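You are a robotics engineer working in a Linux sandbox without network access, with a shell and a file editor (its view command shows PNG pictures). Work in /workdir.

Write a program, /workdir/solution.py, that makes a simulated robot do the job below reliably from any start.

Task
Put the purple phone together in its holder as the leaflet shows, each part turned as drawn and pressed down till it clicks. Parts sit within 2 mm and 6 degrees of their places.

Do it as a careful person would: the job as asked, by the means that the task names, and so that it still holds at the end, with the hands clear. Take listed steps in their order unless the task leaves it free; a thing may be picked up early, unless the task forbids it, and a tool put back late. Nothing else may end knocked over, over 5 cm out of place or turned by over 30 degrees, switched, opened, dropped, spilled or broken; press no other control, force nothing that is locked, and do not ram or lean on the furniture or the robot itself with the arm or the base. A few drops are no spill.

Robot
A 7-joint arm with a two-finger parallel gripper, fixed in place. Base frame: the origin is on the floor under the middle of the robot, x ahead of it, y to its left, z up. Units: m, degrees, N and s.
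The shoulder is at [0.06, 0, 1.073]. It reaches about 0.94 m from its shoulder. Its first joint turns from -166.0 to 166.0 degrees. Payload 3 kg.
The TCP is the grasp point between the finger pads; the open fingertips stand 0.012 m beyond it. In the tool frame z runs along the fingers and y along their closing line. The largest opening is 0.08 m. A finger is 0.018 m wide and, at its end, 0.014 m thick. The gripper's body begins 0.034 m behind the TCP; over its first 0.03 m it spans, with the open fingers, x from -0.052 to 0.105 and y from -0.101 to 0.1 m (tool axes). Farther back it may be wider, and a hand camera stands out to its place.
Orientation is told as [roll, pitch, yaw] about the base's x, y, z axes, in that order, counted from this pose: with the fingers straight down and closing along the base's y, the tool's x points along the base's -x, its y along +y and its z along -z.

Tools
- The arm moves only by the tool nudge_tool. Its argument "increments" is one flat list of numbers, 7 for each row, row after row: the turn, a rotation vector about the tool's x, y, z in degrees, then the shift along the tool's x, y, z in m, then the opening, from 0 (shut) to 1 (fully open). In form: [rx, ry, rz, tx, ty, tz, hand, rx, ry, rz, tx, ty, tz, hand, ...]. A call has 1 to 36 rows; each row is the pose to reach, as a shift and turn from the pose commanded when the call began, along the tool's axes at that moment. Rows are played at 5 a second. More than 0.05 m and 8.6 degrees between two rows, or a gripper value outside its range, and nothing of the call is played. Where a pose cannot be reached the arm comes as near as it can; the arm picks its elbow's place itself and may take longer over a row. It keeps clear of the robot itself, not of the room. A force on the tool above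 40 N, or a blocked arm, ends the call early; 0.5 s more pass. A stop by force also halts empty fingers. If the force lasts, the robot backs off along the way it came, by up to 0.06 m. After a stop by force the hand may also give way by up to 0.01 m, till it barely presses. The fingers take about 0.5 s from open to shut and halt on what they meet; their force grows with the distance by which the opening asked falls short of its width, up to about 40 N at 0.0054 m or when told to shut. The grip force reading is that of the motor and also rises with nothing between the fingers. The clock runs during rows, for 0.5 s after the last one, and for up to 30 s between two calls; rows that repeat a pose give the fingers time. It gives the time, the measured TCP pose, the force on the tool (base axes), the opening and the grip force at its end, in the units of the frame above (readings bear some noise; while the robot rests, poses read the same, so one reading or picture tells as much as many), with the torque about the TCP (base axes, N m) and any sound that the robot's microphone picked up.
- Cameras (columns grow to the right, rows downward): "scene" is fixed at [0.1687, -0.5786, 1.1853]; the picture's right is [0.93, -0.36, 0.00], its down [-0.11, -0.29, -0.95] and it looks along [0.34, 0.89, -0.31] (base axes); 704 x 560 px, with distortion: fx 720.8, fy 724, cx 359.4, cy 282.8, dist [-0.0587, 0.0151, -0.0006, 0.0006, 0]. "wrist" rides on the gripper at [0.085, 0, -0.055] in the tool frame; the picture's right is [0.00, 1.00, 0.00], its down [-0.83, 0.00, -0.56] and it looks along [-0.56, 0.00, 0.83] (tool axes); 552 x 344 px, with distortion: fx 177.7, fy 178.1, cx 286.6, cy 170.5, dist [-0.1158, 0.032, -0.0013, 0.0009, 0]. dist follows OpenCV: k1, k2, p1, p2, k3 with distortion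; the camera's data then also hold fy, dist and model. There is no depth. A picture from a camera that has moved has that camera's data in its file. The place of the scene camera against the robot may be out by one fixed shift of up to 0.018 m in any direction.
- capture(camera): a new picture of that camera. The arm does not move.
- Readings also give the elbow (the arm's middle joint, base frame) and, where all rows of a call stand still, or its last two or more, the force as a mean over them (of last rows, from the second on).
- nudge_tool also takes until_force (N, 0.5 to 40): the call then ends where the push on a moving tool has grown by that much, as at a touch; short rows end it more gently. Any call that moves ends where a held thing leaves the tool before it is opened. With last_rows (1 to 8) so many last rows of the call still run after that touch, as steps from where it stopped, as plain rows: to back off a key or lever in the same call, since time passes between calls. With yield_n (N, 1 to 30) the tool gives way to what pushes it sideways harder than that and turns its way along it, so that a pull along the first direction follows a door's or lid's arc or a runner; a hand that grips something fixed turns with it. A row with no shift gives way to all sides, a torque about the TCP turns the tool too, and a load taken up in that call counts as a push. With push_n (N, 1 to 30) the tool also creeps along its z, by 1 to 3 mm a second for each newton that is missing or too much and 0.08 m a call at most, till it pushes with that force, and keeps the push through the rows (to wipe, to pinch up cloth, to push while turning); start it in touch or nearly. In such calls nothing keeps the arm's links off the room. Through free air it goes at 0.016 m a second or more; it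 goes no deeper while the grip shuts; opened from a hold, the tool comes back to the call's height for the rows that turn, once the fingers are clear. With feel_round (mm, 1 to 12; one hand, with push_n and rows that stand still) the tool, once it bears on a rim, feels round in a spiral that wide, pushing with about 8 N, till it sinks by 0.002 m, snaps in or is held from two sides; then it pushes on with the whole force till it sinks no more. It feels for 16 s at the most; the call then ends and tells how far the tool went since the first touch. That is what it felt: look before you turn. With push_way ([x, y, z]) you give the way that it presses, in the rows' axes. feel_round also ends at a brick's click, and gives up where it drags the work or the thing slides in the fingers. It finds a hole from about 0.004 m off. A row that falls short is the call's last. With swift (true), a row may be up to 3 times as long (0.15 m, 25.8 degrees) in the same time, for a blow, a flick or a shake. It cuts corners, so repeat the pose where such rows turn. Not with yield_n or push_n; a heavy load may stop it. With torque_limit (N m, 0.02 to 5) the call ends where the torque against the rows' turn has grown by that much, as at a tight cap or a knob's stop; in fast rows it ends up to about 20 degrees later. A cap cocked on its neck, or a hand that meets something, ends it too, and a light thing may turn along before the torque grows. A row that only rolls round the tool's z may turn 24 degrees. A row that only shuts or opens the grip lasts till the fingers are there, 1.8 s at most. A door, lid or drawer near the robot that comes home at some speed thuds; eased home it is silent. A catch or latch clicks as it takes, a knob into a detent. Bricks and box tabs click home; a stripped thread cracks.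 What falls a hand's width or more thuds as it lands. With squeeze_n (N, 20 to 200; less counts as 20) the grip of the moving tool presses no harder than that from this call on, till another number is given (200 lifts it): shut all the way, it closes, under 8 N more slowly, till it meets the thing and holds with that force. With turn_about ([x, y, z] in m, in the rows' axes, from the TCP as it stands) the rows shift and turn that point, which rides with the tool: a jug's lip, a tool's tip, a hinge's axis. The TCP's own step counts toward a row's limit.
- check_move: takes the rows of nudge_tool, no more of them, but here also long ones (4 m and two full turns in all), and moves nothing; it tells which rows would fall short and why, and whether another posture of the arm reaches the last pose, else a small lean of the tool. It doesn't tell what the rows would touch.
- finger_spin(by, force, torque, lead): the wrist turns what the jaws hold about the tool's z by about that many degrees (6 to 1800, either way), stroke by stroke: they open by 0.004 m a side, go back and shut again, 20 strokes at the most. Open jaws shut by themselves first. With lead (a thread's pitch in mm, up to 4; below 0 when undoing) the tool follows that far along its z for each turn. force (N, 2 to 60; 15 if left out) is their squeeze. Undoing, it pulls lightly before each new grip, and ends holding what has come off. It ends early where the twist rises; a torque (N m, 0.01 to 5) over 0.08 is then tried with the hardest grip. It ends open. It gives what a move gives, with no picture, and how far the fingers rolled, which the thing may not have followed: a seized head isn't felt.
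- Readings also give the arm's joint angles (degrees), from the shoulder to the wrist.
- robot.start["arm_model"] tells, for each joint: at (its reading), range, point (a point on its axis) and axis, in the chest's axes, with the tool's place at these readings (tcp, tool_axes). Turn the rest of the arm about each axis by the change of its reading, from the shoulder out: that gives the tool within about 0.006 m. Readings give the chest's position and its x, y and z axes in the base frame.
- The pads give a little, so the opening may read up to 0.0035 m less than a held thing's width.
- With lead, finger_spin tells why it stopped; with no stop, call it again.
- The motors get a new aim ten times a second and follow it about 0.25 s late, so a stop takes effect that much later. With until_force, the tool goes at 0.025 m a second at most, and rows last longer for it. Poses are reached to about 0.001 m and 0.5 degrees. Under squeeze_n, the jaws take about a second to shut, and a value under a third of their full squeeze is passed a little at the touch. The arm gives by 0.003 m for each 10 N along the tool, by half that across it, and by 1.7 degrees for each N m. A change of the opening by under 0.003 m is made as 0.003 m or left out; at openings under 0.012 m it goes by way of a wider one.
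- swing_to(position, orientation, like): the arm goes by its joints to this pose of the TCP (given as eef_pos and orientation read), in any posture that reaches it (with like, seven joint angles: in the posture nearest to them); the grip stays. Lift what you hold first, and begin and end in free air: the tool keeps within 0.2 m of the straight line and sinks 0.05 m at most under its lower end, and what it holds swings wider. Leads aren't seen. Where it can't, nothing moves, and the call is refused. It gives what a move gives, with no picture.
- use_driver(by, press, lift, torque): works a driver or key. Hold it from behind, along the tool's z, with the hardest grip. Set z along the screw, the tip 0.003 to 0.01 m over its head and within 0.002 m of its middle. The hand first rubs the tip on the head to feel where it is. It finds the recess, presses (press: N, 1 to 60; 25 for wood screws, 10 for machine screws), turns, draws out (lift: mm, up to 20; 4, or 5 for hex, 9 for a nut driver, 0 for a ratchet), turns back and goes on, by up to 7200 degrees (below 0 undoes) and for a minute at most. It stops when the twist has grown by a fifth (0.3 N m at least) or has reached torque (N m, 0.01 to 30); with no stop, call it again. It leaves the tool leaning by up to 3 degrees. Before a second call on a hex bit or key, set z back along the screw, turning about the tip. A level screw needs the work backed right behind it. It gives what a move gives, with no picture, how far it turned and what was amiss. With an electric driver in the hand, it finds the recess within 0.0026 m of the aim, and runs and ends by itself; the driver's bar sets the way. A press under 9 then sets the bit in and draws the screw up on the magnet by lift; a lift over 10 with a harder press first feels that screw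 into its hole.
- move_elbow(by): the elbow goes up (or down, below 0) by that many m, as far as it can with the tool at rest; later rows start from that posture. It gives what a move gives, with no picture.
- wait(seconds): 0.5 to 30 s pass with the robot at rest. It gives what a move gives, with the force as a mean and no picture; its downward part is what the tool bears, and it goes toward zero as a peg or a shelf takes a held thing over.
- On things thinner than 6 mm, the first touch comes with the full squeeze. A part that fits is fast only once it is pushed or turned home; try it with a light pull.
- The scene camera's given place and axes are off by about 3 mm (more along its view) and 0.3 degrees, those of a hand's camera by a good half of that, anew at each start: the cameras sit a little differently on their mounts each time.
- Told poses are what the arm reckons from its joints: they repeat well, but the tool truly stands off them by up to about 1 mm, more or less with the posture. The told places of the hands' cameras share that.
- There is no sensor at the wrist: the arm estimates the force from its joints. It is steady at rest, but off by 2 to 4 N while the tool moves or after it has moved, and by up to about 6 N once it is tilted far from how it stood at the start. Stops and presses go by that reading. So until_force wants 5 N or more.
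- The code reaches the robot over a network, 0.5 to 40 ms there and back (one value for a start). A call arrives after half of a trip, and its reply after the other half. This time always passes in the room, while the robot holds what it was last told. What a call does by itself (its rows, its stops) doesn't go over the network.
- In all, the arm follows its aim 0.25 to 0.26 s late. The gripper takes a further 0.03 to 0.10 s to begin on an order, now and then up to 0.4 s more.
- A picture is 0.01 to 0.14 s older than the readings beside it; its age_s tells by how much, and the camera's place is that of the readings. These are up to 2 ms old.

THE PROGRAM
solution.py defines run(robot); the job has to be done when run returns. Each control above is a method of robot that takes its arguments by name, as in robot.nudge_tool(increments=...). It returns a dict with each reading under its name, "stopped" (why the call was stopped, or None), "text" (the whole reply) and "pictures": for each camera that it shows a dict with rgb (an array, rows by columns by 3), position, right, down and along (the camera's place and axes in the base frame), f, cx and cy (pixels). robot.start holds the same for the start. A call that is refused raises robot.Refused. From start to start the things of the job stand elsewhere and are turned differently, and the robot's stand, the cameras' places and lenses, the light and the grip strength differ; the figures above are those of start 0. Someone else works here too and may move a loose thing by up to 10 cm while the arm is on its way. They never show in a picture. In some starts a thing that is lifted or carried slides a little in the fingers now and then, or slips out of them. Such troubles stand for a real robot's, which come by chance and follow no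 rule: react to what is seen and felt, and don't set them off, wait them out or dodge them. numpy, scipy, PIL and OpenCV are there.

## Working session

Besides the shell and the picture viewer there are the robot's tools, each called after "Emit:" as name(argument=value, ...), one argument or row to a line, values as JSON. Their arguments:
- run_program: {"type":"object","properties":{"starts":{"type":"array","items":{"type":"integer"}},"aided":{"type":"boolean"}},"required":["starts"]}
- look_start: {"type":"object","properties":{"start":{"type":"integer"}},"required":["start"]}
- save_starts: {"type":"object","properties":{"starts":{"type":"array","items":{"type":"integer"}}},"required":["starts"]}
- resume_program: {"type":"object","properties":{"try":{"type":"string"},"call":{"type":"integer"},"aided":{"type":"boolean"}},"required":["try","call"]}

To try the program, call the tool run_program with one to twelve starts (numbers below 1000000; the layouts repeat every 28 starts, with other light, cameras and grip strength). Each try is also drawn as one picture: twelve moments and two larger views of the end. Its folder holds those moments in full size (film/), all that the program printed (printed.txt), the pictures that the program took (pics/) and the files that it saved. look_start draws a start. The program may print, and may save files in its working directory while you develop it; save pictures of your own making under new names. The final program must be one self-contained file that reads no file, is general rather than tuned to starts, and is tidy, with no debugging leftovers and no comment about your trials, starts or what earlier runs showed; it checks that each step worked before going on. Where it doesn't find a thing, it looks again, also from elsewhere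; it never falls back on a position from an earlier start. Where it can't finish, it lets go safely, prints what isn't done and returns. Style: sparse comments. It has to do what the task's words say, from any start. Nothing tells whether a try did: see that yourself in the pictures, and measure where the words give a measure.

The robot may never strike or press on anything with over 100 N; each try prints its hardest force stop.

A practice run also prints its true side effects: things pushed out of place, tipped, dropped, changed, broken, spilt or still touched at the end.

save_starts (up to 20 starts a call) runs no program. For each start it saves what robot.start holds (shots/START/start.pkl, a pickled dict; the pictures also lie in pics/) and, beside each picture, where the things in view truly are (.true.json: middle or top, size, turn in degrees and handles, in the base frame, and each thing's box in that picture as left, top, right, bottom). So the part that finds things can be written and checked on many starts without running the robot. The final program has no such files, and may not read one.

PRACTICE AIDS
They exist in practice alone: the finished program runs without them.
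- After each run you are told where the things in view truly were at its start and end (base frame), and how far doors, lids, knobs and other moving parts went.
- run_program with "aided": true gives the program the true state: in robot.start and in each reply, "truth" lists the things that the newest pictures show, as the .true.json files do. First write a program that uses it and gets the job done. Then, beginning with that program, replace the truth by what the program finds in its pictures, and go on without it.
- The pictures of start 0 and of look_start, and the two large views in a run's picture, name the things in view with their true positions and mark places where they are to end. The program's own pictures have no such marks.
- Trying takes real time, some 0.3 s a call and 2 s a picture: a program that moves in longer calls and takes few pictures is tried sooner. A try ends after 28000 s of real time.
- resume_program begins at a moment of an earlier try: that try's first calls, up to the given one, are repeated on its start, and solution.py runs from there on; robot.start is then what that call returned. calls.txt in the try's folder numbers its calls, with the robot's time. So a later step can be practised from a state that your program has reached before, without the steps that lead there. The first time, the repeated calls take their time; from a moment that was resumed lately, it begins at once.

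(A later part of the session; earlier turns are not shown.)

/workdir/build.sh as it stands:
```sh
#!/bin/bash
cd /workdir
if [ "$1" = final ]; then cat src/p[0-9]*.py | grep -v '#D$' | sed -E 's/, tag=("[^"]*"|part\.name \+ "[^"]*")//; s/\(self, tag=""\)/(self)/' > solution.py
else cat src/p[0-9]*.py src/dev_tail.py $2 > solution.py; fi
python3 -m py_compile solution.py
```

```bash
cd /workdir && ./build.sh final && wc solution.py && awk 'length>120' solution.py | wc -l && sed -n 1,260p solution.py
```

```text
 1518 10423 80374 solution.py
0
"""Puts the purple phone together in its holder. Lengths are in mm, angles in degrees, poses are 4x4 matrices."""
from dataclasses import dataclass, replace
from itertools import product

import cv2
import numpy as np
from scipy.spatial.transform import Rotation


# ---------------------------------------------------------------- geometry

def twist(values):
    pose = np.eye(4)
    pose[:3, :3] = Rotation.from_rotvec(values[3:6], degrees=True).as_matrix()
    pose[:3, 3] = values[:3]
    return pose


def untwist(pose):
    return np.r_[pose[:3, 3], Rotation.from_matrix(pose[:3, :3]).as_rotvec(degrees=True)]


def frame(x=0.0, y=0.0, z=0.0, yaw=0.0):
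    return twist([x, y, z, 0, 0, yaw])


def at_height(pose, z):
    return frame(z=z - pose[2, 3]) @ pose


def inv(pose):
    return np.linalg.inv(pose)


def apply(pose, points):
    return np.asarray(points, float) @ pose[:3, :3].T + pose[:3, 3]


def yaw_of(pose):
    return np.degrees(np.arctan2(-pose[0, 1], pose[1, 1]))


def tilt_of(pose):
    return np.degrees(np.arccos(np.clip(pose[2, 2], -1, 1)))


def levelled(pose):
    return frame(*pose[:3, 3], yaw_of(pose))


def wrap(angle, period=360.0):
    return (angle + period / 2) % period - period / 2


def apart(a, b):
    return np.hypot(*(a[:2, 3] - b[:2, 3]))


# ---------------------------------------------------------------- the kit
# A shape is a list of rounded boxes (x, y, length, width, radius, foot, top, colour), lowest first.

def slab(length, width, radius, top, colour, x=0, y=0, foot=0):
    return x, y, length, width, radius, foot, top, colour


def mark(x, y, length, width, z, colour, radius=0.2):
    return x, y, length, width, radius, z, z, colour


def disc(x, y, diameter, z, colour):
    return mark(x, y, diameter, diameter, z, colour, diameter / 2)


def camera_module(size, colour):
    return [slab(size, size, 0.6, 3, "black"), mark(0, 0, size - 0.3, size - 0.3, 3, colour),
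            slab(0.78 * size, 0.78 * size, 0.39 * size, 3.6, "lens", foot=3), disc(0, 0, 0.56 * size, 3.7, "glass")]


def shield(length, width, holes):
    return [slab(length, width, 0.6, 2.15, "steel")] + [disc(x, y, 1, 2.15, "black") for x, y in holes]


def fence(x, y, length, width):
    return [slab(length - 2.5, 0.9, 0.1, 2.6, "tin", x, y + side * width / 2, 1.3) for side in (-1, 1)] + \
        [slab(0.9, width - 2.5, 0.1, 2.6, "tin", x + side * length / 2, y, 1.3) for side in (-1, 1)]


def card_reader(x, width):
    return [slab(13, width, 0.3, 2.8, "chip", x, -21, 1.3)] + \
        [mark(x + i * 3.5, -21 + j * 2, 2.3, 1.3, 2.8, "gold") for i in (-1, 0, 1) for j in (-1, 1)]


CORNERS = [(i, j) for i in (-1, 1) for j in (-1, 1)]
SCREWS = [disc(93 * i, 43 * j, size, -6.85, colour) for size, colour in ((7.8, "silver"), (3.3, "black"))
          for i, j in CORNERS]
HOLDER = [slab(202.5, 102.5, 6, -7.8, "slate", foot=-13.8), disc(-84.5, 0, 12, -7.8, "red"),
          mark(0, -45.7, 55, 5, -7.8, "tin"), *SCREWS, slab(126, 50, 2, 0, "chip", foot=-7.8),
          *[slab(22, 6, 0.3, 3.1, "steel", 59.1 * i, 36.4 * j, -7.8) for i, j in CORNERS],
          *[slab(6, 22, 0.3, 3.1, "steel", 73.3 * i, 22 * j, -7.8) for i, j in CORNERS]]
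CHASSIS_MARKS = [mark(-43, 15.85, 16, 20, 1.85, "yellow", 0.5), mark(9, 8.85, 72, 34, 1.85, "black"),
                 mark(-6, -21.1, 32, 8, 1.85, "pink", 1)]
BOARD_MARKS = [mark(-39, 17, 10.5, 12.5, 1.4, "chip"), mark(-11, -21, 23.5, 5.4, 1.4, "chip"),
               mark(-39, -3, 8, 8, 1.4, "black"), mark(-39, -19, 10, 10, 1.4, "black"),
               mark(-39, -3, 5.5, 5.5, 1.4, "gold"), mark(-39, -19, 5.5, 5.5, 1.4, "gold"),
               mark(47.5, -21.1, 2.7, 8.1, 1.4, "gold"), *card_reader(15.5, 10), *card_reader(34, 9),
               *fence(-39, 17, 18.6, 20.6), *fence(-39, -3, 11.6, 11.6), *fence(-39, -19, 13.6, 13.6),
               *fence(-11, -21, 31.6, 13.6)]
SHAPES = {
    "chassis": [slab(140, 66, 9, 3.6, "silver"), *CHASSIS_MARKS, mark(-61.5, 15.7, 8.6, 7.6, 2, "grey"),
                mark(-61.5, 0, 6.6, 12.6, 2, "grey"), mark(-61.5, -16, 7.6, 7.6, 2, "grey"),
                disc(57.5, 23.6, 7.6, 2, "grey"), mark(57.9, 8.2, 13.6, 14.6, 2, "grey"),
                mark(57.5, -14.8, 13.6, 24.2, 2, "grey")],
    "port board": [slab(15, 25.5, 0.5, 1.3, "olive"), mark(0, 0, 14.9, 25.4, 1.3, "green"),
                   mark(-4, -6.3, 2.7, 8.2, 1.5, "gold"), slab(7, 8.8, 0.8, 4.3, "steel", 4, 6.2, 1.3)],
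    "logic board": [slab(22, 58, 0.5, 1.3, "teal", x=-39), slab(100, 16, 0.5, 1.3, "teal", y=-21), *BOARD_MARKS],
    "headphone module": [slab(10, 9, 1, 4, "white"), mark(3.15, 0, 2.5, 6.9, 4, "orange")],
    "ear speaker": [slab(7.9, 13.9, 1.5, 3.9, "black"), mark(0, 0, 4.6, 10.5, 4, "steel", 2.2)],
    "selfie camera": camera_module(8.9, "blue"),
    "coin motor": [slab(9, 9, 4.5, 4, "steel"), disc(0, 0, 6.4, 4.1, "red")],
    "speaker block": [slab(14.9, 15.9, 2, 4.9, "black"), mark(0, 0, 10.1, 12.1, 5, "copper", 3),
                      mark(0, 0, 5.9, 7.9, 5, "chip", 1.8)],
    "square shield": shield(17, 19, [(5 * i, 4.75 * j) for i in (-1, 0, 1) for j in (-1, 1)]),
    "zoom camera": camera_module(9.9, "brass"),
    "wide camera": camera_module(12, "steel"),
    "memory card": [slab(15, 11, 0.8, 0.7, "red"), mark(-5, 0, 4, 9.6, 0.7, "white")],
    "micro sim": [slab(15, 12, 0.8, 0.7, "yellow"), mark(-4.9, 0, 3.5, 10.1, 0.7, "navy")],
    "long shield": shield(30, 12, [(4.6 * (i - 2.5), 3 * j) for i in range(6) for j in (-1, 1)]),
    "link board": [slab(15, 11, 0.5, 2.3, "black"), mark(0, 0, 14.8, 10.7, 2.3, "steel"),
                   mark(0, 0, 6.3, 10.4, 2.3, "orange")],
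    "pouch battery": [slab(75.6, 37.6, 1.5, 4, "black"), mark(-32, 0, 9.8, 34.4, 4, "yellow", 1),
                      mark(5.1, 0, 62.4, 34.4, 4, "white", 1)],
    "antenna cover": [slab(7.6, 2.2, 0.3, 4.5, "grey", y=-24), slab(7.6, 2.2, 0.3, 4.5, "grey", y=24),
                      slab(7.6, 50, 0.6, 5.7, "tin", foot=4.5),
                      *[mark(x * s, y * s, length, width, 5.7, "brass") for s in (-1, 1)
                        for x, y, length, width in ((0, 20.9, 5.2, 1.3), (2, 14.5, 1.3, 14), (-2, 12, 1.3, 19))]],
    "charging coil": [slab(75.6, 37.6, 0.5, 0.85, "black"), mark(-26.9, 0, 20.4, 12.5, 0.9, "orange"),
                      disc(5.1, 0, 35.1, 0.9, "copper"), disc(5.1, 0, 12.7, 0.9, "black")],
    "back shell": [slab(140.2, 66.1, 9, 5.2, "purple"), mark(28, 0, 29, 4, 5.2, "lilac"),
                   disc(-43, -3, 9.4, 4.9, "mat"), disc(-43, -19, 9.4, 4.9, "mat")],
    "camera bezel": [slab(17, 33, 3.5, 2.1, "steel"), mark(0, 0, 16.2, 32.3, 2.1, "black", 3),
                     *[disc(0, y, size, 2.1, colour) for size, colour in ((11.2, "silver"), (9, "black"), (4.4, "navy"))
                       for y in (-8, 8)]],
}
PALETTE = dict(
    silver=(94, 93, 84), yellow=(153, 121, 19), black=(28, 28, 27), pink=(122, 81, 63), grey=(46, 47, 41),
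    green=(21, 65, 38), gold=(120, 95, 40), steel=(95, 95, 92), teal=(16, 46, 54), chip=(30, 31, 30),
    tin=(63, 71, 70), white=(149, 148, 140), orange=(143, 81, 21), blue=(40, 64, 92), lens=(29, 30, 29),
    glass=(36, 37, 38), red=(127, 39, 35), copper=(89, 60, 37), brass=(105, 84, 51), navy=(37, 37, 44),
    purple=(56, 37, 73), lilac=(86, 71, 97), slate=(33, 37, 41), mat=(1, 85, 120), table=(105, 121, 105),
    olive=(44, 63, 51))


@dataclass(frozen=True)
class Part:
    """The phone's frame has its origin on the holder's pad and the holder's arrow at -x; a part's lies on its foot."""

    name: str
    mat: str
    rest: tuple     # x, y and turn of its labelled post on the mat
    seat: tuple     # x, y and z in the phone, once it is home
    grip: tuple     # x, y and z of the fingertips in the part's frame, and the hand's heading
    width: float    # between the fingers
    floor: float    # z in the phone above which the fingertips clear its neighbours
    press: tuple    # x, y and z in the phone of the spot to press, once it is home
    tumbled: list = None        # its shape while it does not lie right side up
    upright: tuple = (0,) * 6   # its own frame as seen from that shape's

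    @property
    def shape(self):
        return self.tumbled or SHAPES[self.name]

    @property
    def body(self):
        return max(self.shape, key=lambda layer: layer[2] * layer[3])

    @property
    def size(self):
        return radius_of(self.shape)

    @property
    def is_card(self):
        return self.name in ("memory card", "micro sim")

    def nearest_twin(self, pose, yaw):
        """Of the poses in which the part looks the same, the one that is turned most nearly by `yaw`."""
        looks = [sorted(np.round([layer[:7] for layer in shifted(self.shape, 0, 0, 90 * k)], 2).tolist())
                 for k in range(4)]
        twins = [pose @ frame(yaw=90 * k) for k in range(4) if looks[k] == looks[0]]
        return min(twins, key=lambda twin: abs(wrap(yaw_of(twin) - yaw)))

    def lying_at(self, pose):
        """The part and its pose, told anew with the side that is down as its foot."""
        turns = [twist([0, 0, 0, *angles, 0]) for angles in ((0, 0), (0, 180), (90, 0), (-90, 0), (0, 90), (0, -90))]
        turn, solids = min(turns, key=lambda turn: tilt_of(pose @ inv(turn))), []
        if turn is turns[0]:
            return self, pose
        for x, y, length, width, radius, foot, top, colour in self.shape:
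            ends = apply(turn, [(x - length / 2, y - width / 2, foot), (x + length / 2, y + width / 2, top)]).round(3)
            solids += [(ends.min(0), ends.max(0), radius if turn is turns[1] else 0.3, colour)] * (top > foot)
        base = min(low[2] for low, *_ in solids)
        shape = [(*(low + high)[:2] / 2, *(high - low)[:2], radius, low[2] - base, high[2] - base, colour)
                 for low, high, radius, colour in sorted(solids, key=lambda solid: solid[1][2])]
        upright = frame(z=-base) @ turn
        return replace(self, tumbled=shape, upright=tuple(untwist(upright))), pose @ inv(upright)

    @property
    def footprint(self):
        """Points that cover the part's underside."""
        return np.array([(x + i * (a / 2 + 0.5), y + j * (b / 2 + 0.5), 0) for x, y, a, b, *_ in self.shape
                         for i in np.linspace(-1, 1, 2 + int(a / 5)) for j in np.linspace(-1, 1, 2 + int(b / 5))])


STEPS = [
    Part("chassis", "large", (0, -94, 0), (0, 0, 0), (0, 0, -3, 180), 66, -5, (9, 8.85, 2.4)),
    Part("port board", "small", (-81, 46, 0), (57.5, -14.8, 2.3), (2.5, 0, -2.3, 180), 25.5, 4.6, (60, -14.7, 6.6)),
    Part("logic board", "large", (0, 0, 0), (-4, 0, 2.4), (2, -21, -2.3, 180), 16, 4.6, (-8, -21, 5.3)),
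    Part("headphone module", "small", (81, 46, 0), (-61.5, 15.75, 2.4), (0, 0, -1.5, 90), 10, 5.9, (-61.5, 17, 6.5)),
    Part("ear speaker", "small", (27, 46, 0), (-61.5, 0, 2.4), (0, 0, -1.5, 90), 8, 5.9, (-61.5, 0, 6.5)),
    Part("selfie camera", "small", (-27, 46, 0), (-61.5, -16, 2.4), (0, 0, -2, 90), 9, 5.9, (-61.5, -18, 6.7)),
    Part("coin motor", "small", (-27, -4, 0), (57.5, 23.6, 2.3), (2.5, 0, -1.5, 180), 9, 5.3, (60, 24, 6.3)),
    Part("speaker block", "small", (-81, -4, 0), (57.9, 8.3, 2.4), (2, 0, -0.5, 180), 16, 7.2, (59, 8.3, 7.3)),
    Part("square shield", "small", (-81, -56, 0), (-43, 17, 4.5), (0, 0, -2, 180), 19, 5.9, (-43, 18, 6.6)),
    Part("zoom camera", "small", (81, -4, 0), (-43, -3, 4.5), (0, 0, -2, 180), 10, 7.2, (-43, -3, 8.6)),
    Part("wide camera", "small", (27, -4, 0), (-43, -19, 4.5), (0, -3, -2, 90), 12, 7.2, (-43, -21, 8.4)),
    Part("memory card", "small", (81, -56, 0), (30, -21, 5.3), (-3.5, 0, -2.4, 180), 11, 6.9, (30, -27, 6.4)),
    Part("micro sim", "small", (27, -56, 0), (11.5, -21, 5.3), (0, 0, -2.4, 180), 12, 6.9, (11.5, -21, 6.4)),
    Part("long shield", "small", (-27, -56, 0), (-15, -21, 4), (6, 0, -2, 180), 12, 5.9, (-15, -27, 6.5)),
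    Part("link board", "small", (-81, -108, 0), (48.5, -21, 3.9), (0, -3, -1.8, 90), 15, 7, (52, -24, 6.2)),
    Part("pouch battery", "small", (-54, 108, 0), (9, 8.85, 2.5), (0, 0, -1.5, 180), 38, 7.1, (9, 8.85, 6.8)),
    Part("antenna cover", "small", (-27, -108, -90), (-61.5, 0, 2.4), (0, 0, 1, 180), 50, 4.6, (-61.5, 0, 8)),
    Part("charging coil", "small", (54, 108, 0), (9, 8.85, 7), (0, 0, -2.8, 180), 38, 7.4, (9, 8.85, 7.9)),
    Part("back shell", "large", (0, 96, 0), (0, 0, 4.3), (0, 0, 0, 180), 66, 4, (0, 0, 9.5)),
    Part("camera bezel", "small", (27, -108, 90), (-43, -11, 9.5), (0, 0, -2, 90), 17, 10.5, (-43, -11, 11.6)),
]
MATS = {"small": slab(222, 288, 7, -8, "mat", foot=-11), "large": slab(178, 288, 7, -8, "mat", foot=-11)}
BAY_GUIDES = [slab(9, 9, 0, 7.7, "silver", 9 + 35 * i, 8.85 + 16 * j) for i, j in CORNERS]
POST_TOP, TABLE = -2.8, -13.8
BENCH_GUESS = 754.0


def shifted(shape, x, y, turn=0, z=0):
    """A shape moved by x, y, z after a turn by a multiple of 90 degrees."""
    pose, across = frame(x, y, 0, turn), round(turn / 90) % 2
    return [(*apply(pose, [cx, cy, 0])[:2], *((b, a) if across else (a, b)), radius, foot + z, top + z, colour)
            for cx, cy, a, b, radius, foot, top, colour in shape]


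def laid_mat(name, parts):
    return [MATS[name]] + [layer for part in parts if part.mat == name for layer in shifted(part.shape, *part.rest)]


def post_under(part):
    layers = [layer for layer in part.shape if layer[5] == 0 or layer is part.body]
    return [slab(a - inset, b - inset, 0, foot, "mat", x, y, -8) for x, y, a, b, _, foot, *_ in layers
            if (inset := max(min(a, b) / 4, 2.5)) < min(a, b)]


# ---------------------------------------------------------------- seeing

FINGER = [(12, 9, 15), (-8, 10, 20), (-20, 11, 31), (-34, 11, 33)]  # z, half width, thickness
```

```bash
cd /workdir && sed -n 260,705p solution.py
```

```text
FINGER = [(12, 9, 15), (-8, 10, 20), (-20, 11, 31), (-34, 11, 33)]  # z, half width, thickness


class View:
    """One picture with its lens and its camera's pose; `clear` is 0 where the hand hides the room."""

    known_rays = {}

    def __init__(self, picture, mount=np.eye(4)):
        self.rgb = picture["rgb"].astype(np.float32)
        self.size = np.array(self.rgb.shape[1::-1])
        u, _, vt = np.linalg.svd(np.array([picture[k] for k in ("right", "down", "along")], float).T)
        self.pose = frame(*np.array(picture["position"]) * 1000)
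        self.pose[:3, :3] = u @ vt
        self.pose = self.pose @ mount
        self.focal = np.array([picture["f"], picture.get("fy", picture["f"])], float)
        self.centre = np.array([picture["cx"], picture["cy"]], float)
        self.dist = np.array(picture.get("dist", np.zeros(5)), float)
        self.clear = np.ones(self.rgb.shape[:2], np.float32)

    def hide_hand(self, tool, opening):
        seen = inv(self.pose) @ tool
        for side in (-1, 1):
            corners = [(i * half, side * (opening / 2 + j * thickness), z)
                       for z, half, thickness in FINGER for i in (-1, 1) for j in (0, 1)]
            cv2.fillConvexPoly(self.clear, cv2.convexHull(np.int32(np.round(self.pixels(apply(seen, corners))))), 0)
        self.clear[int(self.pixels(apply(seen, [0, 0, -27]))[1]):] = 0

    def hide(self, shape, pose):
        for u0, v0, u1, v1 in self.boxes(inv(self.pose) @ pose, shape, 3):
            self.clear[v0:v1, u0:u1] = 0

    @property
    def exposure(self):
        """How bright the mats are in this picture, against the palette."""
        blue = self.rgb[..., 2][is_blue(self.rgb)]
        return float(np.median(blue)) / 115 if len(blue) else 1.0

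    @property
    def rays(self):
        key = (*self.focal, *self.centre, *self.dist)
        if key not in self.known_rays:
            grid = np.stack(np.meshgrid(*map(np.arange, self.size)), -1).astype(float)
            lens = np.array([[self.focal[0], 0, self.centre[0]], [0, self.focal[1], self.centre[1]], [0, 0, 1]])
            flat = cv2.undistortPointsIter(grid.reshape(-1, 1, 2), lens, self.dist, None, None, (3, 60, 1e-7))
            self.known_rays[key] = np.float32(np.dstack([flat.reshape(grid.shape), np.ones(grid.shape[:2])]))
        return self.known_rays[key]

    @property
    def trusted(self):
        """1 where the room is seen well: away from the hand and from the picture's far corners and rim."""
        within = self.clear * (np.linalg.norm(self.rays, axis=2) < 2)
        return cv2.erode(within, np.ones((5, 5)), borderValue=0)

    def pixels(self, points):
        """Pixels of points given in the camera's frame."""
        depth = np.maximum(points[..., 2], 1.0)
        x, y = (np.clip(points[..., i] / depth, -3, 3) for i in (0, 1))
        k1, k2, p1, p2, k3 = self.dist
        r2 = x * x + y * y
        gain = 1 + r2 * (k1 + r2 * (k2 + r2 * k3))
        bent = [x * gain + 2 * p1 * x * y + p2 * (r2 + 2 * x * x), y * gain + p1 * (r2 + 2 * y * y) + 2 * p2 * x * y]
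        return np.stack(bent, -1) * self.focal + self.centre

    def boxes(self, seen, shape, margin):
        """Pixel bounds of each layer of a shape whose pose in the camera's frame is `seen`."""
        corners = [[(x + i * a / 2, y + j * b / 2, z) for i in (-1, 0, 1) for j in (-1, 0, 1) for z in (foot, top)]
                   for x, y, a, b, _, foot, top, _ in shape]
        uv = self.pixels(apply(seen, corners))
        return np.clip(np.c_[uv.min(1) - margin, uv.max(1) + margin + 1], 0, np.tile(self.size, 2)).astype(int)

    def from_above(self, plane, ticks):
        """The picture laid out on a grid in the plane z = 0 of a pose, and where the camera sees that plane."""
        uv = np.float32(self.pixels(apply(inv(self.pose) @ plane, flat_grid(ticks))))
        return cv2.remap(self.rgb, uv, None, cv2.INTER_LINEAR), cv2.remap(self.clear, uv, None, cv2.INTER_LINEAR) > 0.99


def flat_grid(ticks):
    return np.dstack([*np.meshgrid(ticks, ticks), np.zeros((len(ticks), len(ticks)))])


def blur(image, sigma):
    return cv2.GaussianBlur(image, (0, 0), sigma).reshape(image.shape)


def is_blue(rgb):
    return rgb[..., 2] > 1.5 * rgb[..., 0] + 25


def outline_distance(px, py, layer):
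    x, y, length, width, radius = map(float, layer[:5])
    qx, qy = np.abs(px - x) - (length / 2 - radius), np.abs(py - y) - (width / 2 - radius)
    return np.hypot(np.maximum(qx, 0), np.maximum(qy, 0)) + np.minimum(np.maximum(qx, qy), 0) - radius


def radius_of(shape):
    return max(np.hypot(abs(x) + length / 2, abs(y) + width / 2) for x, y, length, width, *_ in shape)


def tones(rgb):
    """Colours on a scale on which hue counts for more than brightness, which varies with shadow and gloss."""
    levels = 200 * np.log((rgb + 25) / 90)
    return levels - 0.7 * levels.mean(-1, keepdims=True)


def likeness(photo, seen, plan, counts):
    """Correlation of the plan with the photo at each shift, over the pixels that are seen and that count."""
    def sums(image, kernel):
        return cv2.matchTemplate(image, kernel, cv2.TM_CCORR)

    photo, plan = tones(photo) * seen[..., None], tones(plan) * counts[..., None]
    area = np.maximum(sums(seen, counts), 1)
    photo_sum = np.dstack([sums(channel, counts) for channel in cv2.split(photo)])
    plan_sum = np.dstack([sums(seen, channel) for channel in cv2.split(plan)])
    shared = sums(photo, plan) - (photo_sum * plan_sum).sum(2) / area
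    photo_spread = sums((photo ** 2).sum(2), counts) - (photo_sum ** 2).sum(2) / area
    plan_spread = sums(seen, (plan ** 2).sum(2)) - (plan_sum ** 2).sum(2) / area
    scores = shared / np.sqrt((np.abs(photo_spread) + 20 * area) * (np.abs(plan_spread) + 20 * area))
    return scores * np.minimum(area / (0.7 * counts.sum() + 1), 1)


def search(views, shape, around, within, turns, ground, step, avoid=()):
    """The pose in the plane of `around` at which the shape's plan best fits the views, and its score.

    With no `ground` colour to surround the plan, only the pattern on its face counts.
    """
    margin = 3 * step + 1 if ground else -1.2
    half = int((radius_of(shape) + abs(margin)) / step) + 1
    span = int(within / step) + 1
    grid = flat_grid(np.arange(-half, half + 1) * step)
    plan, nearest = np.float32(grid * 0 + PALETTE[ground or shape[0][7]]), np.inf
    for layer in shape:
        distance = outline_distance(grid[..., 0], grid[..., 1], layer)
        plan += np.float32(np.clip(0.5 - distance / step, 0, 1))[..., None] * (np.float32(PALETTE[layer[7]]) - plan)
        nearest = np.minimum(nearest, distance)
    plan, counts = blur(plan, 1.0), np.float32(nearest < margin)
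    photos = [view.from_above(around @ frame(z=shape[0][6]), np.arange(-half - span, half + span + 1) * step)
              for view in views]
    places = apply(around, flat_grid(np.arange(-span, span + 1) * step))
    allowed = np.linalg.norm(places - around[:3, 3], axis=2) <= within
    for other, radius in avoid:
        allowed &= np.linalg.norm(places[..., :2] - other[:2, 3], axis=2) > radius
    best = around, 0.0
    for turn in turns:
        spin = cv2.getRotationMatrix2D((half, half), -float(turn), 1)
        turned, mask = (cv2.warpAffine(image, spin, counts.shape) for image in (plan, counts))
        scores = [likeness(photo, np.float32(seen), turned, np.float32(mask > 0.99)) for photo, seen in photos]
        scores = np.mean(scores, axis=0) * allowed - 0.0002 * abs(turn)
        row, column = np.unravel_index(scores.argmax(), scores.shape)
        if scores[row, column] > best[1]:
            best = around @ frame((column - span) * step, (row - span) * step, 0, turn), float(scores[row, column])
    return best


def between_mats(view, step=5):
    """The likeliest rough pose of a dark plate that has a blue mat at either end, and its score."""
    def share(mask, length, width, x=0, y=0):
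        return np.roll(cv2.blur(np.float32(mask), (length // step, width // step)), (-y // step, -x // step), (0, 1))

    ticks, found = np.arange(-850, 851, step), []
    for turn in range(-150, 61, 5):
        plane = frame(0, 0, BENCH_GUESS, turn)
        photo, seen = view.from_above(plane, ticks)
        blue = is_blue(photo)
        dark = seen & ~blue & (photo.max(2) < 0.55 * np.median(view.rgb))
        scores = share(dark, 200, 100) * (1 - share(dark, 200, 40, y=-75)) * (ticks[:, None] > 300)
        scores *= (0.1 + share(blue, 100, 220, 215, -30)) * (0.1 + share(blue, 100, 220, -215, -30))
        row, column = np.unravel_index(scores.argmax(), scores.shape)
        found.append((plane @ frame(ticks[column], ticks[row]), scores.max()))
    return max(found, key=lambda guess: guess[1])


def coverage(distance):
    return np.clip(0.5 - distance / (np.hypot(*np.gradient(distance)) + 1e-6), 0, 1)


class Match:
    """Compares a shape with one view by their edges; the colours of its faces are taken from the view."""

    def __init__(self, view, shape, seen, scale):
        self.view, self.shape, self.scale = view, shape, scale
        boxes = view.boxes(seen, shape, 8 + 3 * scale)
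        self.low, self.high = boxes[:, :2].min(0), boxes[:, 2:].max(0)
        self.area = np.s_[self.low[1]:self.high[1], self.low[0]:self.high[0]]
        self.clear = view.clear[self.area][..., None]
        self.usable = (self.high - self.low).min() > 8 and self.clear.sum() > 50
        if self.usable:
            self.weights = [np.maximum(blur(self.clear, sigma), 1e-3) for sigma in (scale, 2.5 + scale)]
            self.data = self.edges(view.rgb[self.area])
            self.names = sorted({layer[7] for layer in shape} | {layer[7] + " side" for layer in shape
                                                                 if layer[6] > layer[5]})

    def edges(self, image):
        image = image * self.clear
        fine, coarse = self.weights
        return (blur(image, self.scale) / fine - blur(image, 2.5 + self.scale) / coarse) * self.clear

    def paint(self, seen, colours):
        back = np.float32(inv(seen))
        eye, rays = back[:3, 3], self.view.rays[self.area] @ back[:3, :3].T
        slant = rays[..., :2] / np.maximum(-rays[..., 2:], 0.02)
        image = np.zeros((*rays.shape[:2], colours.shape[1]), np.float32)
        boxes = np.clip(self.view.boxes(seen, self.shape, 2), np.tile(self.low, 2), np.tile(self.high, 2))
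        for layer, (u0, v0, u1, v1) in zip(self.shape, boxes - np.tile(self.low, 2)):
            if u1 - u0 < 2 or v1 - v0 < 2:
                continue
            at, (foot, top, name) = np.s_[v0:v1, u0:u1], layer[5:]
            cuts = [outline_distance(*(eye[i] + slant[at][..., i] * (eye[2] - z) for i in (0, 1)), layer)
                    for z in np.linspace(top, foot, 1 + min(int(np.ceil(top - foot)), 5), dtype=np.float32)]
            for face, distance in [(name + " side", np.min(cuts, 0))] * int(top > foot) + [(name, cuts[0])]:
                image[at] += coverage(distance)[..., None] * (colours[self.names.index(face)] - image[at])
        return blur(image, 0.9)

    def draw(self, seen, colours):
        return self.edges(self.paint(seen, colours))

    def explain(self, values):
        """Face colours that come nearest to the given weighted pixel values."""
        basis = self.basis * self.trust
        return np.linalg.solve(basis.T @ basis + 0.02 * np.eye(len(self.names)), basis.T @ values)

    def compare(self, seen):
        basis = self.draw(seen, np.eye(len(self.names), dtype=np.float32))
        self.band = np.abs(basis).max(2) > 0.01
        self.basis, data = basis[self.band], self.data[self.band]
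        self.trust = np.ones((len(data), 1), np.float32)
        for _ in range(2):
            self.colours = np.float32(self.explain(data * self.trust))
            self.drawn = self.basis @ self.colours
            miss = np.linalg.norm(data - self.drawn, axis=1, keepdims=True)
            self.noise = max(np.median(miss), 1.0) if len(miss) else 1.0
            self.trust = (1 + (miss / (2.5 * self.noise)) ** 2) ** -0.5
        self.score = float(((data ** 2).sum() - (miss ** 2).sum()) / ((data ** 2).sum() + 1e-6))
        return ((data - self.drawn) * self.trust / self.noise).ravel()

    def change(self, seen):
        """How the drawing differs at a nearby pose, less what other colours would explain."""
        step = (self.draw(seen, self.colours)[self.band] - self.drawn) * self.trust
        return ((step - (self.basis * self.trust) @ self.explain(step)) / self.noise).ravel()


def fit(views, shape, seen_by, spread, scales=(2.0, 0.7)):
    """The parameters for which seen_by(view, parameters) lays the shape onto each view, and the worst view's score.

    `spread` tells how far each parameter is expected to lie from zero.
    """
    spread = np.asarray(spread, float)
    free, values, matches = np.flatnonzero(spread), np.zeros(len(spread)), []
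    for scale in scales:
        matches = [match for view in views if (match := Match(view, shape, seen_by(view, values), scale)).usable]
        for _ in range(8 if matches else 0):
            residual = np.concatenate([match.compare(seen_by(match.view, values)) for match in matches])
            slopes = np.array([np.concatenate([match.change(seen_by(match.view, values + nudge)) for match in matches])
                               for nudge in 0.05 * np.eye(len(values))[free]]) / 0.05
            prior = ((3 + 3 * scale) / spread[free]) ** 2
            step = np.linalg.solve(slopes @ slopes.T + np.diag(prior), slopes @ residual - prior * values[free])
            largest = np.abs(step).max()
            values[free] += step * (0.5 + scale) / max(largest, 0.5 + scale)
            if largest < 0.05 * scale:
                break
    return values, min((match.score for match in matches), default=0.0)


def refine(views, shape, pose, spread, scales=(2.0, 0.7)):
    values, score = fit(views, shape, lambda view, p: inv(view.pose) @ pose @ twist(p), spread, scales)
    return pose @ twist(values), score


class Relief:
    """The height of the room on a grid of millimetres, from shapes that lie level at their poses."""

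    def __init__(self, things, table):
        self.table, self.grid = table, np.full((2400, 2400), table, np.float32)
        layers = [(pose[2, 3] + top, apply(pose, [(x + i * a / 2, y + i * j * b / 2, 0) for i, j in CORNERS]))
                  for pose, shape in things for x, y, a, b, _, _, top, _ in shape]
        for top, corners in sorted(layers, key=lambda layer: layer[0]):
            cv2.fillConvexPoly(self.grid, np.int32(np.round(corners[:, :2])) + 1200, float(top))

    def under(self, points):
        cells = np.int32(np.clip(points[..., :2] + 1200.5, 0, 2399))
        return self.grid[cells[..., 1], cells[..., 0]]

    def clearance(self, points):
        return (points[..., 2] - self.under(points)).min()

    def meets(self, eye, rays):
        """Where rays that go down from a point first meet the room."""
        slant = rays / np.maximum(-rays[..., 2:], 0.01)
        drop = np.full(rays.shape[:-1], eye[2] - self.table, np.float32)
        for z in self.table + np.arange(1.5, 26, 1.5):
            drop[self.under(eye + slant * np.float32(eye[2] - z)) > z - 0.75] = eye[2] - z
        return eye + slant * drop[..., None]


# ---------------------------------------------------------------- seeing a stray part

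def cells(length, pitch):
    count = int(np.ceil(length / pitch))
    return length * ((np.arange(count) + 0.5) / count - 0.5), length / count


def patches(layer, marks, pitch):
    """Small patches that cover one layer: each with its middle, its normal scaled by its area, and its colour."""
    x, y, length, width, radius, foot, top, colour = layer
    (us, du), (vs, dv), (ws, dw) = (cells(side, pitch) for side in (length, width, top - foot))
    for spot in product(x + us, y + vs):
        if outline_distance(*spot, layer) < 0:
            painted = [mark[7] for mark in marks if abs(mark[6] - top) < 2 and outline_distance(*spot, mark) < 0]
            yield (*spot, top), (0, 0, du * dv), (colour, *painted)[-1]
            yield (*spot, foot), (0, 0, -du * dv), colour
    rim = [((u, side * width / 2), du) for u in us for side in (-1, 1)]
    rim += [((side * length / 2, v), dv) for v in vs for side in (-1, 1)]
    core = np.array([length, width]) / 2 - radius
    for (spot, span), w in product(rim, ws):
        inner = np.clip(spot, -core, core)
        out = (spot - inner) / np.linalg.norm(spot - inner)
        yield (*(inner + radius * out + (x, y)), (foot + top) / 2 + w), (*out * span * dw, 0), colour


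class Skin:
    """The patches that make up the outside of a shape, round its middle."""

    def __init__(self, shape):
        self.size = radius_of(shape)
        solids, marks = ([layer for layer in shape if (layer[6] > layer[5]) == solid] for solid in (True, False))
        points, normals, colours = map(np.array, zip(*[
            patch for layer in solids for patch in patches(layer, marks, max(self.size ** 0.8 / 4.5, 1.2))]))
        x, y, z = (points + 0.05 * normals / np.linalg.norm(normals, axis=1, keepdims=True)).T
        shown = np.all([(outline_distance(x, y, layer) > 0) | (z < layer[5]) | (z > layer[6]) for layer in solids], 0)
        self.middle = (points.min(0) + points.max(0)) / 2
        self.points, self.normals = np.float32(points[shown] - self.middle), np.float32(normals[shown])
        self.names, self.colours = np.unique(colours[shown], return_inverse=True)
        self.mean_outline = np.linalg.norm(self.normals, axis=1).sum() / 4


def misfit(rgb, low, high, dimmest, brightest):
    """How far colours are from a range of colours that may be lit more or less brightly; hue counts most."""
    low, high = np.float32(low), np.float32(high)
    light = np.clip(2 * rgb.sum(-1) / ((low + high).sum(-1) + 1), dimmest, brightest)[..., None]
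    r, g, b = np.moveaxis(np.log((rgb + 45) / (np.clip(rgb, low * light, high * light) + 45)), -1, 0)
    return (121 * (r - b)) ** 2 + (99 * (r + b - 2 * g)) ** 2 + (48 * (r + g + b)) ** 2


class Witness:
    """How much better each of a skin's colours explains the pixels round a spot than the room as it was, -1 to 1."""

    def __init__(self, view, skin, spot, reach, room, earlier, exposure):
        self.view = view
        u0, v0, u1, v1 = view.boxes(inv(view.pose) @ spot, [slab(2 * reach, 2 * reach, 0, 20, "", foot=-10)], 2)[0]
        self.evidence = np.zeros((len(skin.names), *view.clear.shape), np.float32)
        self.ground = np.zeros((*view.clear.shape, 3), np.float32)
        if min(u1 - u0, v1 - v0) < 2:
            return
        area = np.s_[v0:v1, u0:u1]
        photo = blur(view.rgb[area], 0.7) / exposure
        rays = np.float32(view.rays[area] @ view.pose[:3, :3].T)
        self.ground[area] = ground = room.meets(np.float32(view.pose[:3, 3]), rays)
        height = ground[..., 2] - room.table
        mat, table = (misfit(photo, PALETTE[name], PALETTE[name], dimmest, 1.25)
                      for name, dimmest in (("mat", 0.4), ("table", 0.6)))
        old, known = np.where(cv2.erode(height, np.ones((7, 7))) < 1, np.minimum(mat, table), mat), height < 5
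        for before in earlier:
            same = np.linalg.norm((before.pose - view.pose)[:3, 3]) < 3
            slack, window, light = (0.4, 3, (0.9, 1.07)) if same else (1, 5, (0.75, 1.2))
            uv = np.float32(before.pixels(np.float32(apply(inv(before.pose), ground))))
            image = blur(before.rgb, 0.9) / exposure
            spans = [extreme(image, np.ones((window, window))) - image for extreme in (cv2.erode, cv2.dilate)]
            bounds = [cv2.remap(image + slack * (span - span.clip(-4, 4)), uv, None, cv2.INTER_LINEAR)
                      for span in spans]
            seen = cv2.remap(before.trusted, uv, None, cv2.INTER_LINEAR) > 0.99
            old, known = np.where(seen, np.minimum(old, misfit(photo, *bounds, *light)), old), known | seen
        new = np.array([misfit(photo, PALETTE[name], PALETTE[name], 0.65, 1.2) for name in skin.names])
        new = np.minimum(new, np.minimum(new.min(0), 250) + 0.6 * old + 50) + 20
        counts = view.trusted[area] * known * (rays[..., 2] < -0.25)
        self.evidence[:, v0:v1, u0:u1] = (old - new) / (old + new + 60) * counts

    def support(self, skin, turns, places, points):
        """The evidence summed over the outline of the skin, for each of many poses."""
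        back = np.float32(inv(self.view.pose))
        pixels = self.view.pixels(points @ back[:3, :3].T + back[:3, 3])
        u, v = np.moveaxis(np.int32(np.clip(pixels + 0.5, 0, self.view.size - 1)), -1, 0)
        towards = np.float32(self.view.pose[:3, 3] - places)
        towards /= np.linalg.norm(towards, axis=1, keepdims=True)
        facing = np.maximum(np.einsum("nij,ni->nj", turns, towards) @ skin.normals.T, 0)
        return (facing * self.evidence[skin.colours, v, u]).sum(1) / skin.mean_outline

    def peaks(self, size):
        """The places that look most like the part, each with how much."""
        sigma = 1 + size / 5
        strength = blur(np.maximum(self.evidence.max(0), 0), sigma)
        tops = (strength == cv2.dilate(strength, np.ones((int(5 * sigma),) * 2))) & (strength > 0.08)
        return [(frame(*place), amount) for place, amount in zip(self.ground[tops], strength[tops])]


class Swarm:
    """Finds the pose of a skin, in any attitude, that the witnesses support best and that rests on the relief."""

    quarter_turns = Rotation.create_group("O")
    bearings = np.float32([np.cos(np.arange(6) * np.pi / 3), np.sin(np.arange(6) * np.pi / 3)])

    def __init__(self, skin, witnesses, relief, dice):
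        self.skin, self.witnesses, self.relief, self.dice = skin, witnesses, relief, dice

    def laid_out(self, turns, places):
        return self.skin.points @ np.float32(turns.as_matrix().transpose(0, 2, 1)) + np.float32(places)[:, None]

    def score(self, turns, places):
        points, matrices = self.laid_out(turns, places), np.float32(turns.as_matrix())
        support = [witness.support(self.skin, matrices, places, points) for witness in self.witnesses]
        gaps = points[..., 2] - self.relief.under(points)
        buried = gaps < -2
        gaps[buried] = 6
        outwards = (points - places[:, None])[..., :2] @ self.bearings
        highest = np.where(outwards > 0, gaps[..., None], 6).min(1).max(1)  # no side of the middle may hang in the air
        unsteady = 0.05 * (highest - gaps.min(1)) + 0.035 * np.maximum(gaps.min(1) - 1, 0)
        return np.mean(support, axis=0) - 0.7 * buried.mean(1) - unsteady

    def climb(self, turns, places, keep, tries, steps):
        """Keeps the best poses and improves each by random steps; gives them best first."""
        best = np.argsort(-self.score(turns, places))[:keep]
        for step in steps:
            parents = np.repeat(best, tries)
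            jumps = self.dice.normal(0, step, (len(parents), 6)) * (self.dice.random((len(parents), 6)) < 0.6)
            jumps[::tries] = 0
            turns = Rotation.from_rotvec(jumps[:, 3:] * 1.8 / self.skin.size) * turns[parents]
            places = places[parents] + jumps[:, :3]
            scores = self.score(turns, places)
            best = scores.reshape(-1, tries).argmax(1) + np.arange(0, len(parents), tries)
        best = best[np.argsort(-scores[best])]
        return turns[best], places[best]

    def search(self, spot, reach, count):
        """The best pose within reach of a spot; a large part stays face up and near the spot's heading."""
        tumbles, stride, dice = self.skin.size < 30, 1.2 + self.skin.size / 12, self.dice
        leans = dice.normal(0, 20 if tumbles else 8, (count, 3)) * [1, 1, 0] * (dice.random((count, 1)) < 0.4)
        spins = (yaw_of(spot) + dice.uniform(-45, 45, (count, 1))) * [0, 0, 1]
        turns = Rotation.from_rotvec(leans, degrees=True) * Rotation.from_rotvec(spins, degrees=True)
        if tumbles:
            turns = turns * self.quarter_turns[dice.integers(24, size=count)]
        places = spot[:3, 3] + dice.normal(0, reach / 2, (count, 3))
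        points = self.laid_out(turns, places)
        places[:, 2] += np.quantile(self.relief.under(points) - points[..., 2], 0.95, axis=1)
        turns, places = self.climb(turns, places, count // 80, 12, stride * np.geomspace(1, 0.4, 7))
        if tumbles:
            which, quarter = np.divmod(np.arange(3 * 24), 24)
            turns, places = self.climb(turns[which] * self.quarter_turns[quarter], places[which], count // 140, 12,
```

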